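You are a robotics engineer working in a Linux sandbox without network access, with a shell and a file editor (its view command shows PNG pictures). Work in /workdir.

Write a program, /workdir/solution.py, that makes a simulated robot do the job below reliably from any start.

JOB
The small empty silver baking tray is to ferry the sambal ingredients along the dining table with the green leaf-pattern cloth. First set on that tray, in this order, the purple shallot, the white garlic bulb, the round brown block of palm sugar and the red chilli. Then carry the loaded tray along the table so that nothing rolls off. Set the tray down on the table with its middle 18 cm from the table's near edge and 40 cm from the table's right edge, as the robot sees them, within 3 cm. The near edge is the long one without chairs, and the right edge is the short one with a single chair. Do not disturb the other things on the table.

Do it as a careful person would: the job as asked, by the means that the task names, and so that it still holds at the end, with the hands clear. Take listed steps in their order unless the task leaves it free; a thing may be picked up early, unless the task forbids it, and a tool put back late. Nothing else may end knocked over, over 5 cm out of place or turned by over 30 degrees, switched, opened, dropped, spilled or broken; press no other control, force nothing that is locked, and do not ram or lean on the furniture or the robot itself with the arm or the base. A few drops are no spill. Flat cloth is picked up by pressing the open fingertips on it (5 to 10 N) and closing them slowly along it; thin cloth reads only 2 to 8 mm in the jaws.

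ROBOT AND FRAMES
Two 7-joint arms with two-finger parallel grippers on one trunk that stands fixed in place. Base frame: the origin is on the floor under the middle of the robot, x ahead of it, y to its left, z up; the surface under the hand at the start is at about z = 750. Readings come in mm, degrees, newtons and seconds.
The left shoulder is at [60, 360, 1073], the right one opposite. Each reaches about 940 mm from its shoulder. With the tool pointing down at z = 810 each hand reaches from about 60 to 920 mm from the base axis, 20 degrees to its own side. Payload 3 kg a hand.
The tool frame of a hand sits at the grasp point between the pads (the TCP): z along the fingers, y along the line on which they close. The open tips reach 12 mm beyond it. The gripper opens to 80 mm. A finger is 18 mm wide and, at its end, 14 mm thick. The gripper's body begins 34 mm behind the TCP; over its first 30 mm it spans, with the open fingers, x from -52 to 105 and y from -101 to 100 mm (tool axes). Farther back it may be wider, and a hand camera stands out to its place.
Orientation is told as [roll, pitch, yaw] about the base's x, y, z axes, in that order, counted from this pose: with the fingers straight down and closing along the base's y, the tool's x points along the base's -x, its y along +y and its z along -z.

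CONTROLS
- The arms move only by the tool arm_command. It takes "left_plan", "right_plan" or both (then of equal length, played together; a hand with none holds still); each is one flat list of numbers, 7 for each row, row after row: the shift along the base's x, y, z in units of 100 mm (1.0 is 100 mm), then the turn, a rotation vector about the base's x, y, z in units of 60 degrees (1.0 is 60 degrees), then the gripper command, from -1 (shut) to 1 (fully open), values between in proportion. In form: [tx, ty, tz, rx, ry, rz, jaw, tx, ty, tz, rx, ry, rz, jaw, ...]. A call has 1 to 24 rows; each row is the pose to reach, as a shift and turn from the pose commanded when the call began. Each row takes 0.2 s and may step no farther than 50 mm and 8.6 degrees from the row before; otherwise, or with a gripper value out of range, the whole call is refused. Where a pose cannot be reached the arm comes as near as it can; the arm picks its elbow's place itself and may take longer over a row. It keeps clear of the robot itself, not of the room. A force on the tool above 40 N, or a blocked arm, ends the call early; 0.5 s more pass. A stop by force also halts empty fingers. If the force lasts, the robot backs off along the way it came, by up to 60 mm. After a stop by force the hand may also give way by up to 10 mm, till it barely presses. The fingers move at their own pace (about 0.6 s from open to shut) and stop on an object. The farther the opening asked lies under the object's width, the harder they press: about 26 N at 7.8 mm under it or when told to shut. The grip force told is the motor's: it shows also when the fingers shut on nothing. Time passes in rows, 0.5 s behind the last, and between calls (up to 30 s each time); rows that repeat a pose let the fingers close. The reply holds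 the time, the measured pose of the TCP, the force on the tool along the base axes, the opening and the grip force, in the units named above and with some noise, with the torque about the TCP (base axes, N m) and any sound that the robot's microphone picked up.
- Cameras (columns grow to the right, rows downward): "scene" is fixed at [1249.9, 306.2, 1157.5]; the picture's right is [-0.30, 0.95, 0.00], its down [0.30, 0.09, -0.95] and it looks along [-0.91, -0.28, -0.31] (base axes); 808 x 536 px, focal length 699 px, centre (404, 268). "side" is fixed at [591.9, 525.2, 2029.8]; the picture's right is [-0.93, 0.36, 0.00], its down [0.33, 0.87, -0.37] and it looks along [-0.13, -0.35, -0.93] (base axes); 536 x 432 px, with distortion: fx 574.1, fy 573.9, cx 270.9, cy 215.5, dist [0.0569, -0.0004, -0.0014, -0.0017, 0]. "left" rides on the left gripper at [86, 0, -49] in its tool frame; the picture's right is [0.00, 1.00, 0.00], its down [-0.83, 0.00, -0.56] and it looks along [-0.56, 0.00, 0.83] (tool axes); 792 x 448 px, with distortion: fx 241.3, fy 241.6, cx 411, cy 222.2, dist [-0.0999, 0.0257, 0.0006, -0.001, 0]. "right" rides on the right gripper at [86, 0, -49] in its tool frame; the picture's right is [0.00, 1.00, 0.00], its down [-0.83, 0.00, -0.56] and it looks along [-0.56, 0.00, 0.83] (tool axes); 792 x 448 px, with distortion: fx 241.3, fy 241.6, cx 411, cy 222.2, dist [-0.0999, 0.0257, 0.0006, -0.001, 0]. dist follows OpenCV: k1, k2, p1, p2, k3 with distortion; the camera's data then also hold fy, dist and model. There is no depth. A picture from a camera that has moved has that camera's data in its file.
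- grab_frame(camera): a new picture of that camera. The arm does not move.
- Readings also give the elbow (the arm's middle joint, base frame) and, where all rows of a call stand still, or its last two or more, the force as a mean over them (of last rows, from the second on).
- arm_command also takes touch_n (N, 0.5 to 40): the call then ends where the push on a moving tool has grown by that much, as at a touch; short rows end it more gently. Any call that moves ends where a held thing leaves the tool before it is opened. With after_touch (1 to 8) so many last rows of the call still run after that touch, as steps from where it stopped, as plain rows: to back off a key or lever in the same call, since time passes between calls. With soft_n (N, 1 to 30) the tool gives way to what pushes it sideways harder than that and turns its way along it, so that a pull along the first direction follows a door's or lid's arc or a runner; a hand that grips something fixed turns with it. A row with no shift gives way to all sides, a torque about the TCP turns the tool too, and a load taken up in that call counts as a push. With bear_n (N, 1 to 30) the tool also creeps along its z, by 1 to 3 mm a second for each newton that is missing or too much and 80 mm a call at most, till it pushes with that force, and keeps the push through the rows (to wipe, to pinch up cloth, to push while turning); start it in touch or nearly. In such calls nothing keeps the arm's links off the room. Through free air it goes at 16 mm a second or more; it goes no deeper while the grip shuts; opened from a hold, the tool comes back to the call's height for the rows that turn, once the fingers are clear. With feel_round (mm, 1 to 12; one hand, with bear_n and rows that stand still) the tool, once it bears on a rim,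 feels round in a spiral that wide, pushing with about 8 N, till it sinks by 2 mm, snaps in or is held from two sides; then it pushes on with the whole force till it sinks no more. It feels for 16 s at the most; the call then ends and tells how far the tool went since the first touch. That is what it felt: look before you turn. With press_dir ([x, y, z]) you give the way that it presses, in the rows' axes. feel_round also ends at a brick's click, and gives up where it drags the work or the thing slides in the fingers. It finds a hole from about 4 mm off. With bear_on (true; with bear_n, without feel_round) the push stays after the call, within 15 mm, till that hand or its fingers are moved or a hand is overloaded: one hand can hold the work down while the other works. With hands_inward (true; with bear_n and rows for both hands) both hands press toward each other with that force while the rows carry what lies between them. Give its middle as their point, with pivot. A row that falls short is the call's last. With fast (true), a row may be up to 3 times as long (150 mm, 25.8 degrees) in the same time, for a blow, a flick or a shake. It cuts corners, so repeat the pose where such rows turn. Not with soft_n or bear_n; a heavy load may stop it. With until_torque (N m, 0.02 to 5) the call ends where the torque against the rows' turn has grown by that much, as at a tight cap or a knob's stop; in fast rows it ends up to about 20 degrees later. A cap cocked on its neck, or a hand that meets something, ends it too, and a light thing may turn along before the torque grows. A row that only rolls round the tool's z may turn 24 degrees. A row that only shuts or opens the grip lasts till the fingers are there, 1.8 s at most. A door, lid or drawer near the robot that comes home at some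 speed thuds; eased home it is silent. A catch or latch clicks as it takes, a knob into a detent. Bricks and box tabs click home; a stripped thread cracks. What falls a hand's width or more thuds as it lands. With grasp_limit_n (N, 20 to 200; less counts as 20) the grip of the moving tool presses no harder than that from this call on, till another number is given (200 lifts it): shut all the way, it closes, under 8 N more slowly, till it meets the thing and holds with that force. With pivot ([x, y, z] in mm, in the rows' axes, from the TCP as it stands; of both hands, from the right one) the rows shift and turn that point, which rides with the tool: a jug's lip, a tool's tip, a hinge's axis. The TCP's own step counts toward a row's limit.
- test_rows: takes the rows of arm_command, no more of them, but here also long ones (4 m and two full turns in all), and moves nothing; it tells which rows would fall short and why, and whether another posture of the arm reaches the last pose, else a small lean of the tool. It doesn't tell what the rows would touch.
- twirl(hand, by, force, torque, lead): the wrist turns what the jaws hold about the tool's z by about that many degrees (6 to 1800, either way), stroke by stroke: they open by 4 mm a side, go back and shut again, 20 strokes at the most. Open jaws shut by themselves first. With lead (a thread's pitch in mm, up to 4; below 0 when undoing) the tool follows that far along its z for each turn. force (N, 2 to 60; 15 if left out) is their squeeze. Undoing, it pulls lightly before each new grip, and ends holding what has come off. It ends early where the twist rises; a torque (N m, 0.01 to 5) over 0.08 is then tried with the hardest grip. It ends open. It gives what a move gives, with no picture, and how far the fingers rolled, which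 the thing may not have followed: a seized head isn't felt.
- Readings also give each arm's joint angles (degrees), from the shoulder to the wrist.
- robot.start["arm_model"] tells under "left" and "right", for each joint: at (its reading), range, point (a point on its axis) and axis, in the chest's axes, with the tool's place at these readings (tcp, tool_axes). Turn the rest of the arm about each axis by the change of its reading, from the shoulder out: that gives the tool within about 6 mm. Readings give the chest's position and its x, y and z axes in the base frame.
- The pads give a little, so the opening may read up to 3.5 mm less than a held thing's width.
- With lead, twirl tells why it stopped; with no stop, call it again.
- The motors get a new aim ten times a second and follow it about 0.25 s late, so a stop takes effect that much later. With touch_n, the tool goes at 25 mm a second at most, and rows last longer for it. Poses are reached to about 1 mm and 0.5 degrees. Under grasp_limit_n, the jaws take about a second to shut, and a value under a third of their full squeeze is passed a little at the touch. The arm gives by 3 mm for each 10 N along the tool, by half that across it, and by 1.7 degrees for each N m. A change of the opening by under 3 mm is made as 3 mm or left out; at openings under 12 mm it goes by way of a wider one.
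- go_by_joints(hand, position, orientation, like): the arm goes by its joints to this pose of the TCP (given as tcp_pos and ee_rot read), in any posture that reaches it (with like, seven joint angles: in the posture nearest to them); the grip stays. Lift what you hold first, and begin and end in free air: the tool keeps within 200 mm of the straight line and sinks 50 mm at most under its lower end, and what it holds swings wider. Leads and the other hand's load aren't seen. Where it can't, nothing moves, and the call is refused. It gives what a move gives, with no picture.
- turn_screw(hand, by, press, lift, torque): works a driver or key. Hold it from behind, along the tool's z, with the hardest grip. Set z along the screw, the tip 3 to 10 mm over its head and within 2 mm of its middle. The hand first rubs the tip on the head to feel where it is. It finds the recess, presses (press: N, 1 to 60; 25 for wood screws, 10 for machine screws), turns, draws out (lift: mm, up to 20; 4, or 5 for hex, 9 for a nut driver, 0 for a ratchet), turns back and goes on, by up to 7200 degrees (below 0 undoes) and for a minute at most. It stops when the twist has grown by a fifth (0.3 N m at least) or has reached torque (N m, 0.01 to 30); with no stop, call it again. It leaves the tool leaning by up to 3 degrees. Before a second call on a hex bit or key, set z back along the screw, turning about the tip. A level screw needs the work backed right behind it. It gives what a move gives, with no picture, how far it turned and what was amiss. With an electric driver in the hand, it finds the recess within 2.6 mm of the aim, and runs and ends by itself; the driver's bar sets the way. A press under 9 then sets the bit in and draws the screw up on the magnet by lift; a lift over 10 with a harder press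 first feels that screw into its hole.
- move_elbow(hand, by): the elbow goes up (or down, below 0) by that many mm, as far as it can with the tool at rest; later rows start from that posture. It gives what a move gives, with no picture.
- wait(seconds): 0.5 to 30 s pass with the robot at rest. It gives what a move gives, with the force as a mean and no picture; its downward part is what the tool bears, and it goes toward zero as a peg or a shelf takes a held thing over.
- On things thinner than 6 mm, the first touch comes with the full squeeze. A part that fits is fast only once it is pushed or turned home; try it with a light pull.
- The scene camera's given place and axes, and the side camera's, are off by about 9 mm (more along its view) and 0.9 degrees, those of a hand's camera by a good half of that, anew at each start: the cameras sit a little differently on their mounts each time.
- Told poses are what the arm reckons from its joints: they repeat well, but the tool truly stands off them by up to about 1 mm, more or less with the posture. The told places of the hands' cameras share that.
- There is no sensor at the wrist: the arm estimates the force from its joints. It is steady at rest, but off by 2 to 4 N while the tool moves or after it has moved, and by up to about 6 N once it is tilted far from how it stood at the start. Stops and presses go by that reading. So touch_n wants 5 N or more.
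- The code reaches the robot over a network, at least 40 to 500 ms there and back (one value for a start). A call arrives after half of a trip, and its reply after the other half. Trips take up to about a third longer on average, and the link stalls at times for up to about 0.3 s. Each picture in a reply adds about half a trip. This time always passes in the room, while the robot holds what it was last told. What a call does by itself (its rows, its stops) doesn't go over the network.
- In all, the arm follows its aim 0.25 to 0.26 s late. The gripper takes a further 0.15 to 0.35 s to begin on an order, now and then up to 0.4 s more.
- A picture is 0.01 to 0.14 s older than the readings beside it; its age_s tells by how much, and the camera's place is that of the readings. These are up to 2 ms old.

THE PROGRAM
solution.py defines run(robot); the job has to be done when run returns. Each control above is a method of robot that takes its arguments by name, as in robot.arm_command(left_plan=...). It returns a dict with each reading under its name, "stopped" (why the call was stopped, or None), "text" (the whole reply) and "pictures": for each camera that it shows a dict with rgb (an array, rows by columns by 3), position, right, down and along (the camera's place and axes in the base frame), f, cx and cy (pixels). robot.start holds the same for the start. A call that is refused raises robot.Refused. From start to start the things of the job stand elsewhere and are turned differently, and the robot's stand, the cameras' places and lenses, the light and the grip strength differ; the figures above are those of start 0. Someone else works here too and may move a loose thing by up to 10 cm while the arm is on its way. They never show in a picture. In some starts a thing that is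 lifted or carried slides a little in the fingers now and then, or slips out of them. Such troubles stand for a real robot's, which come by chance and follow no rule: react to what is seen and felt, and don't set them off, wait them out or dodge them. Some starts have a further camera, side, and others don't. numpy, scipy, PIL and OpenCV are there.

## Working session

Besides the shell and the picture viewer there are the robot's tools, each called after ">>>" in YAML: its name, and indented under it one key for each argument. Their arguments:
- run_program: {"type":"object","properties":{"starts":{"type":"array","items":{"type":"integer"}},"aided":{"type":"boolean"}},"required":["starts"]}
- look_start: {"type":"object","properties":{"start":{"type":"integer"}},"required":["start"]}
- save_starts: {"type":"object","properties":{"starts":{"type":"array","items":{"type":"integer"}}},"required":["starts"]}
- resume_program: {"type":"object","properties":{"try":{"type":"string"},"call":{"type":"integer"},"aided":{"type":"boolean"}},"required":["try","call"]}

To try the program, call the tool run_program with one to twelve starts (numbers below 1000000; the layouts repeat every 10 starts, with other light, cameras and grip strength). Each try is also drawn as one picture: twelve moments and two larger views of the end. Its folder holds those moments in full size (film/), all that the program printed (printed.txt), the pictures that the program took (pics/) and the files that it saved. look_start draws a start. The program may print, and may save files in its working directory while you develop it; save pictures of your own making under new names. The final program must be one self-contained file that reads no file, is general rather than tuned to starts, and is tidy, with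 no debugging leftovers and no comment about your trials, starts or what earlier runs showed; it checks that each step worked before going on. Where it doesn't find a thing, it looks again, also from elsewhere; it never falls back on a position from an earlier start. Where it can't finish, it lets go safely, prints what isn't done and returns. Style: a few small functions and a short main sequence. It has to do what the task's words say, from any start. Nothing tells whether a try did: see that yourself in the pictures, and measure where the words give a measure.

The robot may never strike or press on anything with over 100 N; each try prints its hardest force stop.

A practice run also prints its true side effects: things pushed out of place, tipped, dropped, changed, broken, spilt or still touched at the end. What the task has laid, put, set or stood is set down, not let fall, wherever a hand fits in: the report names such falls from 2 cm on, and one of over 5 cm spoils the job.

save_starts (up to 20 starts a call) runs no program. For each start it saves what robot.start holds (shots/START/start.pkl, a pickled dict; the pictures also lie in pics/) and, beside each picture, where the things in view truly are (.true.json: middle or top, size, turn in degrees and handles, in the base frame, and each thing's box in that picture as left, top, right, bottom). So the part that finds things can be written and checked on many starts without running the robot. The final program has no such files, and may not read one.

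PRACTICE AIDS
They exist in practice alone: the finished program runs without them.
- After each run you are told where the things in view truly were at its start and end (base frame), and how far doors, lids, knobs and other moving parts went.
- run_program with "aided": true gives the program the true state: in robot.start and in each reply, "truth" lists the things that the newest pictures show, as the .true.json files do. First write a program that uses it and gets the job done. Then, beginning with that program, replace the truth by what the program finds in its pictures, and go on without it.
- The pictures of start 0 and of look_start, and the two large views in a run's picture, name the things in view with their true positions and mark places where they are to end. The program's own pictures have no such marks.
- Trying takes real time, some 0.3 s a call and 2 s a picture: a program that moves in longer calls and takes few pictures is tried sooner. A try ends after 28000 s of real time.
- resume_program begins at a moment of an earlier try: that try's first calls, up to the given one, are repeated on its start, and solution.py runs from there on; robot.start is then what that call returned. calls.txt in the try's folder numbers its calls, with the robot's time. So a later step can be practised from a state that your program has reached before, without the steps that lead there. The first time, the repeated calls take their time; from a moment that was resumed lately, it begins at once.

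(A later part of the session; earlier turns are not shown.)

View /workdir/dev/m1.png

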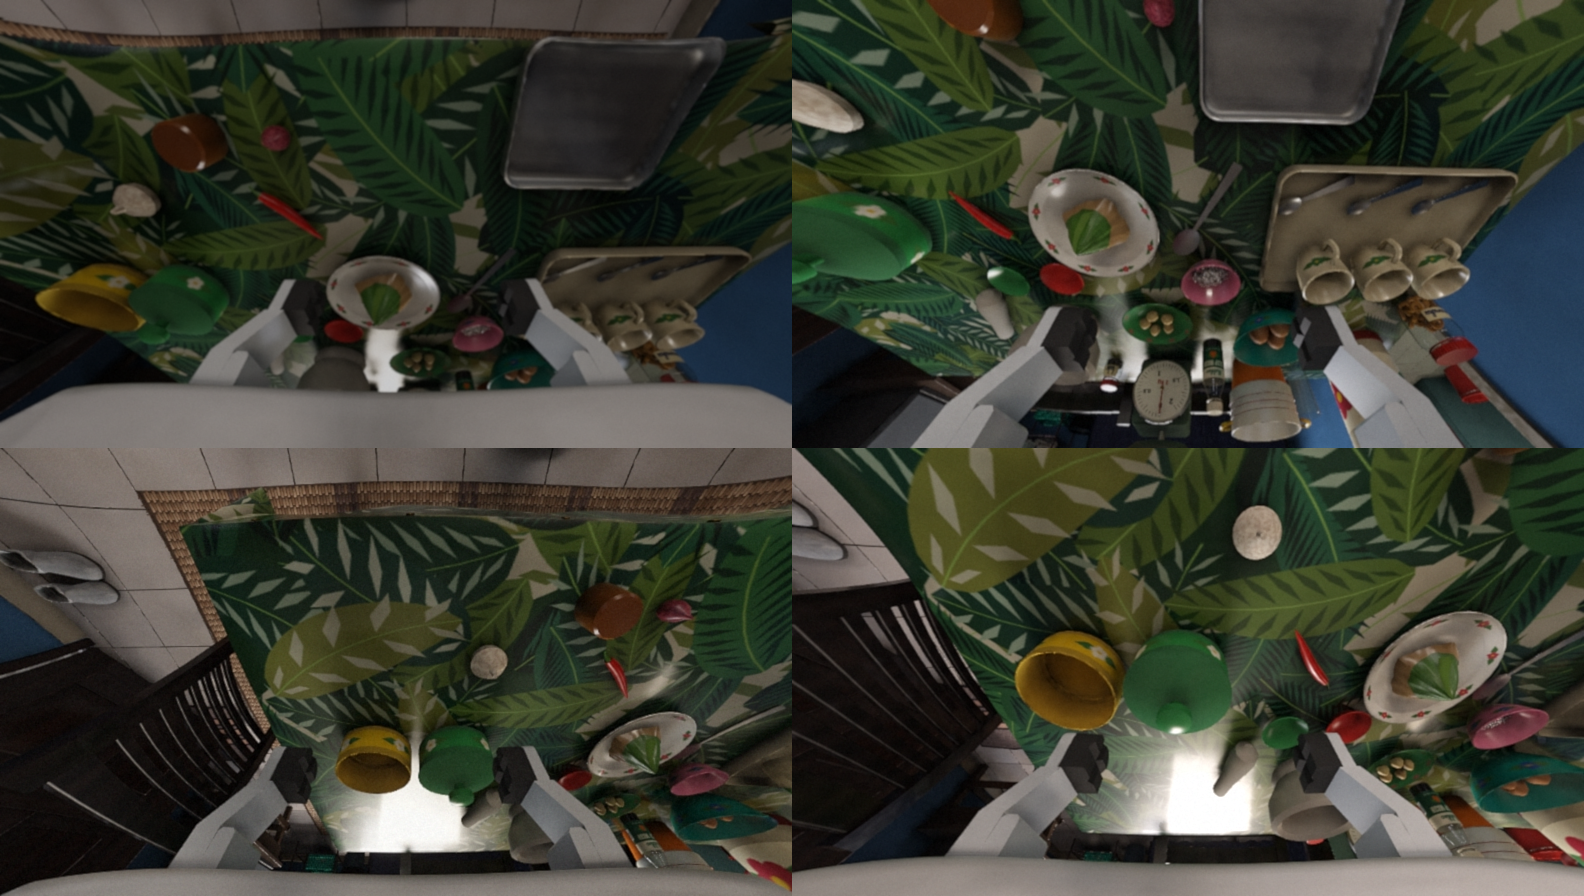

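```bash
cd /workdir; cat > dev/lib0.py <<'E'
import time, pickle
import numpy as np
from scipy.spatial.transform import Rotation as Ro
R0=np.diag([-1.,1,-1])
def rot(roll=0,pitch=0,yaw=0): return Ro.from_euler('xyz',[roll,pitch,yaw],degrees=True).as_matrix()@R0
class Bot:
    def __init__(s,robot):
        s.r=robot; s.last=robot.start; s.jaw={'left':1.,'right':1.}; s.shots=[]
    def pose(s,h): return np.array(s.last[h+'_tcp_pos']), rot(*s.last[h+'_ee_rot'])
    def move(s,targets,step=45,turn=8,hold=0,**kw):
        while True:
            d={}
            n=1
            for h,(p,R) in targets.items():
                p0,Rr=s.pose(h); d[h]=(np.array(p)-p0, Ro.from_matrix(R@Rr.T).as_rotvec(degrees=True))
                n=max(n,int(np.ceil(np.linalg.norm(d[h][0])/step)),int(np.ceil(np.linalg.norm(d[h][1])/turn)))
            m=min(n,24-hold)
            plans={h+'_plan':[float(v) for k in list(range(1,m+1))+[m]*hold for v in [*(a*k/n/100),*(b*k/n/60),s.jaw[h]]] for h,(a,b) in d.items()}
            t=time.time()
            s.last=s.r.arm_command(**plans,**kw)
            print('move',n,'rows', round(time.time()-t,2),'s pics',list(s.last.get('pictures',{})),'stopped',s.last['stopped'])
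            if m==n or s.last['stopped']: return s.last
    def grab(s,c,tag=''):
        t=time.time()
        r=s.r.grab_frame(camera=c)
        print('grab',c,round(time.time()-t,2),list(r))
        s.shots.append(dict(tag=tag,cam=c,pic=r['pictures'][c],truth=r.get('truth'),read={k:v for k,v in s.last.items() if k not in('pictures','truth')}))
        return r
E
cat dev/lib0.py > solution.py; cat >> solution.py <<'E'
def run(robot):
    b=Bot(robot)
    r=b.move({'left':([600,250,1050],rot(0,25,0)),'right':([600,-300,1050],rot(0,25,0))})
    print(r['text']); print(list(r))
    r=b.grab('left'); print(r['text'])
    b.grab('right'); b.grab('scene')
    r=robot.test_rows(left_plan=[0,-3,-2,0,0,0,1, 0,-6,-2,0,0,0,1, 5,0,0,0,0,0,1]); print(r)
    r=b.move({'left':([600,250,1050],rot(0,0,60)),'right':([600,-300,1050],rot(0,0,-60))})
    print(r['text'])
    b.grab('left'); b.grab('right')
    r=robot.wait(seconds=0.5); print(r['text'])
    pickle.dump(b.shots,open('shots.pkl','wb'))
E
```

```text
(no output)
```

>>> run_program:
  starts: [4]
  aided: true

```text
start 4: the program ran to its end; ended at 6 s after 9 calls; force stops 0; side effects: none; picture: runs/003_start4/film.png
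truly, at the start (base frame, mm): shallot middle [521.0, -78.0, 770.0], turned 93.0 degrees; cake tin top [504.0, 293.0, 754.0], turned -90.0 degrees; garlic bulb middle [600.0, -312.0, 774.0], turned 120.0 degrees; palm sugar block middle [520.0, -178.0, 772.0], turned 67.0 degrees; chilli middle [635.0, -88.0, 758.0], turned 50.0 degrees; cake tin middle [504.0, 293.0, 761.0], turned -90.0 degrees; dining table top [850.0, 22.0, 750.0], turned -90.0 degrees; nasi lemak packet middle [801.0, 29.0, 773.0]; tiffin lid middle [800.0, -340.0, 833.0], turned -90.0 degrees; melamine plate middle [800.0, 30.0, 761.0], turned -90.0 degrees; table spoon middle [780.0, 200.0, 752.0], turned -30.0 degrees; tiffin tin middle [800.0, -485.0, 780.0], turned -90.0 degrees; tiffin tin middle [800.0, -340.0, 780.0], turned -90.0 degrees; tea spoon middle [745.0, 360.0, 756.0], turned -65.0 degrees; sugar bowl middle [900.0, 210.0, 771.0], turned -90.0 degrees
truly, at the end (base frame, mm): shallot middle [521.0, -78.0, 770.0], turned 93.0 degrees; cake tin top [504.0, 293.0, 754.0], turned -90.0 degrees; garlic bulb middle [600.0, -312.0, 774.0], turned 120.0 degrees; palm sugar block middle [520.0, -178.0, 772.0], turned 67.0 degrees; chilli middle [635.0, -88.0, 758.0], turned 50.0 degrees; cake tin middle [504.0, 293.0, 761.0], turned -90.0 degrees; dining table top [850.0, 22.0, 750.0], turned -90.0 degrees; tiffin lid middle [800.0, -340.0, 833.0], turned -90.0 degrees; tea spoon middle [745.0, 360.0, 756.0], turned -65.0 degrees; tiffin tin middle [800.0, -340.0, 780.0], turned -90.0 degrees; table spoon middle [780.0, 200.0, 752.0], turned -30.0 degrees; tiffin tin middle [800.0, -485.0, 780.0], turned -90.0 degrees; tea spoon middle [745.0, 470.0, 756.0], turned -65.0 degrees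; coffee cup middle [856.0, 390.0, 789.0], turned 180.0 degrees; nasi lemak packet middle [801.0, 29.0, 773.0]; sugar bowl middle [900.0, 210.0, 771.0], turned -90.0 degrees
[746.0, 758.0]}, {'name': 'tiffin tin', 'centre': [800.0, -485.0, 780.0], 'size': [132.0, 126.0, 60.0], 'yaw': -90.0, 'tilt': 0, 'foot_top_z': [750.0, 810.0]}, {'name': 'tea spoon', 'centre': [745.0, 470.0, 756.0], 'size': [120.0, 26.0, 7.0], 'yaw': -65.0, 'tilt': 2, 'foot_top_z': [750.0, 762.0]}, {'name': 'coffee cup', 'centre': [856.0, 390.0, 789.0], 'size': [109.0, 76.0, 70.0], 'yaw': 180.0, 'tilt': 0, 'foot_top_z': [754.0, 824.0]}, {'name': 'nasi lemak packet', 'centre': [801.0, 29.0, 773.0], 'corners': [[845.0, 11.0, 759.0], [812.0, 78.0, 760.0], [756.0, 54.0, 754.0], [775.0, -15.0, 759.0]], 'top_z': 820.0}, {'name': 'sugar bowl', 'centre': [900.0, 210.0, 771.0], 'size': [100.0, 95.0, 42.0], 'yaw': -90.0, 'tilt': 0, 'foot_top_z': [750.0, 792.0]}], 'pictures': {}}
move 9 rows 3.87 s pics [] stopped None
time_s: 4.5
left_tcp_pos: [599.8, 249.1, 1049.9]
left_ee_rot: [0.0, -0.2, 60.0]
left_ft_force: [0.9, 1.9, -2.6]
left_ft_torque: [-0.2, -0.06, -0.01]
left_opening: 80.0
left_finger_force: 0.1
left_joint angles: [14.5, 1.7, -2.8, 119.7, -0.1, 58.5, 71.7]
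left_elbow: [150.1, 341.1, 1385.9]
right_tcp_pos: [601.2, -300.4, 1050.3]
right_ee_rot: [0.0, -0.1, -60.2]
right_ft_force: [1.0, 0.1, -0.3]
right_ft_torque: [0.12, 0.27, -0.06]
right_opening: 80.0
right_finger_force: 0.0
right_joint angles: [2.1, 0.6, 4.3, 121.0, -0.2, 58.4, 66.6]
right_elbow: [144.9, -351.0, 1388.0]
left joints allow a turn about the tool's z of: [280.0, -40.0]
right joints allow a turn about the tool's z of: [50.0, -270.0]
chest position: [0.1, 0.0, 1073.0]
chest axes: [[1.0, 0.0, -0.0001], [0.0, 1.0, 0.0], [0.0001, 0.0, 1.0]]
grab left 1.14 ['stopped', 'text', 'taken', 'truth', 'pictures']
grab right 0.82 ['stopped', 'text', 'taken', 'truth', 'pictures']
time_s: 5.7
left_tcp_pos: [599.8, 249.2, 1050.0]
left_ee_rot: [0.0, -0.2, 59.9]
left_ft_force: [0.7, 2.0, -2.5]
left_mean force: [0.71, 1.98, -2.54]
left_ft_torque: [-0.2, -0.07, -0.03]
left_opening: 80.0
left_finger_force: 0.1
left_joint angles: [14.4, 1.7, -2.8, 119.7, -0.1, 58.6, 71.5]
left_elbow: [150.1, 341.1, 1385.9]
right_tcp_pos: [601.1, -300.2, 1050.3]
right_ee_rot: [0.0, -0.1, -59.9]
right_ft_force: [0.9, -0.3, 0.5]
right_mean force: [0.99, -0.33, 0.58]
right_ft_torque: [0.11, 0.2, -0.05]
right_opening: 80.0
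right_finger_force: 0.1
right_joint angles: [2.1, 0.6, 4.3, 121.0, -0.1, 58.4, 66.4]
right_elbow: [146.0, -350.9, 1388.0]
chest position: [0.0, 0.0, 1073.0]
chest axes: [[1.0, 0.0, 0.0], [0.0, 1.0, 0.0], [0.0, 0.0, 1.0]]
```

```bash
cd /workdir; ls -R runs/003_start4; cut -c1-600 runs/003_start4/printed.txt | head -60; cat runs/003_start4/calls.txt | cut -c1-200
```

```text
runs/003_start4:
calls.txt
film
film.png
pics
printed.txt
shots.pkl
solution.py

runs/003_start4/film:
00_0s.png
01_0s.png
02_0s.png
03_2s.png
04_2s.png
05_2s.png
06_2s.png
07_2s.png
08_2s.png
09_6s.png
10_6s.png
11_6s.png

runs/003_start4/pics:
000_left.json
000_left.png
000_right.json
000_right.png
000_scene.json
000_scene.png
000_side.json
000_side.png
002_left.json
002_left.png
003_right.json
003_right.png
004_scene.json
004_scene.png
007_left.json
007_left.png
008_right.json
008_right.png
move 5 rows 2.8 s pics [] stopped None
time_s: 1.8
left_tcp_pos: [600.1, 250.7, 1050.1]
left_ee_rot: [0.1, 25.1, 0.0]
left_ft_force: [-0.4, 2.2, 0.7]
left_ft_torque: [-0.42, -0.39, 0.11]
left_opening: 80.0
left_finger_force: 0.1
left_joint angles: [10.1, 17.2, -0.2, 96.1, 4.1, 91.5, 9.1]
left_elbow: [230.0, 330.0, 1350.2]
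right_tcp_pos: [599.0, -299.4, 1049.8]
right_ee_rot: [0.0, 25.1, 0.0]
right_ft_force: [0.9, -0.1, 0.5]
right_ft_torque: [-0.09, 0.04, 0.01]
right_opening: 80.0
right_finger_force: 0.0
right_joint angles: [-0.8, 15.9, 7.1, 98.1, 0.7, 91.0, 6.3]
right_elbow: [225.9, -352.0, 1354.0]
left joints allow a turn about the tool's z of: [220.0, -110.0]
right joints allow a turn about the tool's z of: [110.0, -220.0]
chest position: [-0.1, 0.0, 1073.0]
chest axes: [[1.0, 0.0002, 0.0001], [-0.0002, 1.0, 0.0], [-0.0001, 0.0, 1.0]]
['stopped', 'text', 'time_s', 'left_tcp_pos', 'left_ee_rot', 'left_ft_force', 'left_ft_torque', 'left_opening', 'left_finger_force', 'left_joint angles', 'left_elbow', 'right_tcp_pos', 'right_ee_rot', 'right_ft_force', 'right_ft_torque', 'right_opening', 'right_finger_force', 'right_joint angles', 'right_elbow', "left joints allow a turn about the tool's z of", "right joints allow a turn about the tool's z of", 'chest position', 'chest axes', 'truth', 'pictures']
grab left 0.84 ['stopped', 'text', 'taken', 'truth', 'pictures']
taken
grab right 0.75 ['stopped', 'text', 'taken', 'truth', 'pictures']
grab scene 0.72 ['stopped', 'text', 'taken', 'truth', 'pictures']
{'stopped': None, 'text': 'left hand would fall short: row 2, 3 (row 2: the arm is stretched; short by 209.0 mm and 0.0 degrees; no clear posture reaches the last pose from here)', 'left hand would fall short': 'row 2, 3 (row 2: the arm is stretched; short by 209.0 mm and 0.0 degrees; no clear posture reaches the last pose from here)', 'truth': [{'name': 'shallot', 'centre': [521.0, -78.0, 770.0], 'size': [34.0, 30.0, 40.0], 'yaw': 93.0, 'tilt': 0, 'foot_top_z': [750.0, 790.0]}, {'name': 'cake tin', 'top': [504.0, 293.0, 754.0], 'size': [192.0, 152.0], 'yaw': -90.0}, {'name': 'garlic bulb', 'c
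move 9 rows 3.87 s pics [] stopped None
time_s: 4.5
left_tcp_pos: [599.8, 249.1, 1049.9]
left_ee_rot: [0.0, -0.2, 60.0]
left_ft_force: [0.9, 1.9, -2.6]
left_ft_torque: [-0.2, -0.06, -0.01]
left_opening: 80.0
left_finger_force: 0.1
left_joint angles: [14.5, 1.7, -2.8, 119.7, -0.1, 58.5, 71.7]
left_elbow: [150.1, 341.1, 1385.9]
right_tcp_pos: [601.2, -300.4, 1050.3]
right_ee_rot: [0.0, -0.1, -60.2]
right_ft_force: [1.0, 0.1, -0.3]
right_ft_torque: [0.12, 0.27, -0.06]
right_opening: 80.0
right_finger_force: 0.0
right_joint angles: [2.1, 0.6, 4.3, 121.0, -0.2, 58.4, 66.6]
right_elbow: [144.9, -351.0, 1388.0]
left joints allow a turn about the tool's z of: [280.0, -40.0]
right joints allow a turn about the tool's z of: [50.0, -270.0]
chest position: [0.1, 0.0, 1073.0]
chest axes: [[1.0, 0.0, -0.0001], [0.0, 1.0, 0.0], [0.0001, 0.0, 1.0]]
grab left 1.14 ['stopped', 'text', 'taken', 'truth', 'pictures']
grab right 0.82 ['stopped', 'text', 'taken', 'truth', 'pictures']
time_s: 5.7
left_tcp_pos: [599.8, 249.2, 1050.0]
left_ee_rot: [0.0, -0.2, 59.9]
left_ft_force: [0.7, 2.0, -2.5]
left_mean force: [0.71, 1.98, -2.54]
left_ft_torque: [-0.2, -0.07, -0.03]
left_opening: 80.0
left_finger_force: 0.1
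1 1.8 s arm_command
2 1.9 s grab_frame
3 1.9 s grab_frame
4 2.0 s grab_frame
5 2.1 s test_rows
6 4.5 s arm_command
7 4.5 s grab_frame
8 4.6 s grab_frame
9 5.7 s wait
```

View /workdir/runs/003_start4/film.png

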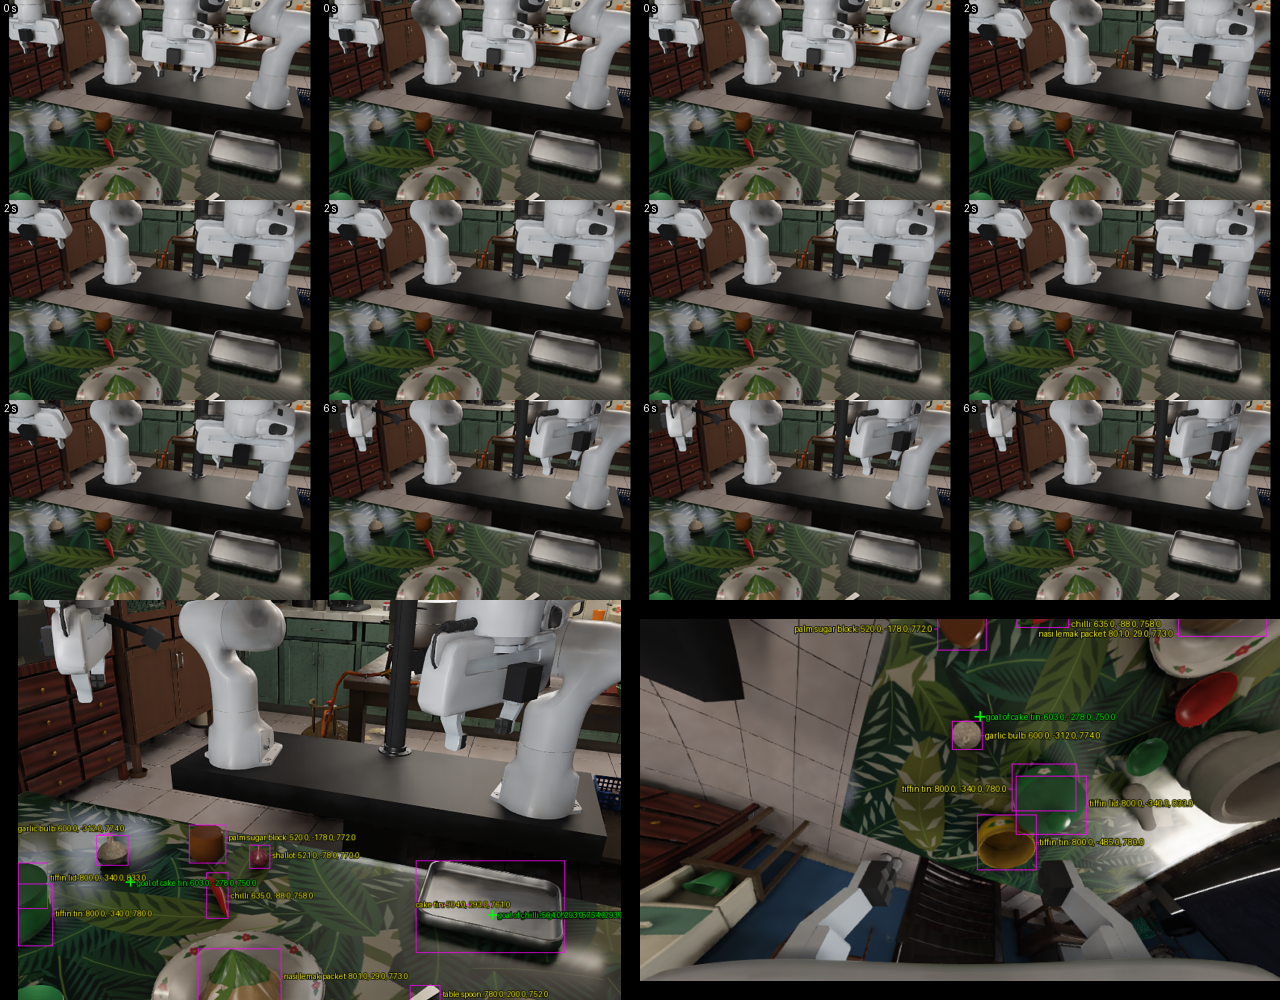

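```bash
cd /workdir; sed -i "s/^            print('move'.*$/            if s.last['stopped']: print('stopped',s.last['stopped'])/; /print('grab'/d" dev/lib0.py; cat dev/lib0.py > solution.py; cat >> solution.py <<'E'
def rz(yaw,pitch): return rot(0,pitch,yaw)
def run(robot):
    b=Bot(robot)
    T={}
    for t in robot.start['truth']:
        if 'centre' in t: T[t['name']]=t
    S=[(([560,240,1050],rz(0,25)),([560,-240,1050],rz(0,25))),
       (([680,420,1040],rz(0,22)),([660,-40,1040],rz(25,22))),
       (([520,400,1020],rz(-45,5)),([520,-80,1020],rz(-45,5))),
       (([500,80,1020],rz(45,5)),([520,-400,1020],rz(45,5))),
       (([660,40,1040],rz(-25,22)),([680,-440,1040],rz(0,22))),
       (([720,240,1020],rz(0,25)),([720,-240,1020],rz(0,25)))]
    for l,r in S:
        b.move({'left':l,'right':r})
        print(b.last['left_tcp_pos'],b.last['right_tcp_pos'],b.last['left_ee_rot'],b.last['right_ee_rot'])
        for c in('left','right'):
            x=b.grab(c,'survey')
            for t in x['truth']:
                if 'centre' in t: T[t['name']]=t
    park={'left':([450,480,1020],rot()),'right':([450,-480,1020],rot())}
    for k,n in enumerate(('shallot','garlic bulb','palm sugar block','chilli','cake tin')):
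        c=np.array(T[n]['centre']); h='left' if c[1]>-20 else 'right'; o='left' if h=='right' else 'right'
        yaw=[0,40,-40,0,0][k]
        b.move({h:([c[0],c[1],930],rot(0,0,yaw)),o:park[o]}); b.grab(h,n)
        b.move({h:([c[0],c[1],870],rot(0,0,yaw))}); b.grab(h,n)
        b.move({h:([c[0],c[1],950],rot(0,0,yaw))})
    pickle.dump(dict(shots=b.shots,T=T),open('shots.pkl','wb'))
E
```

```text
(no output)
```

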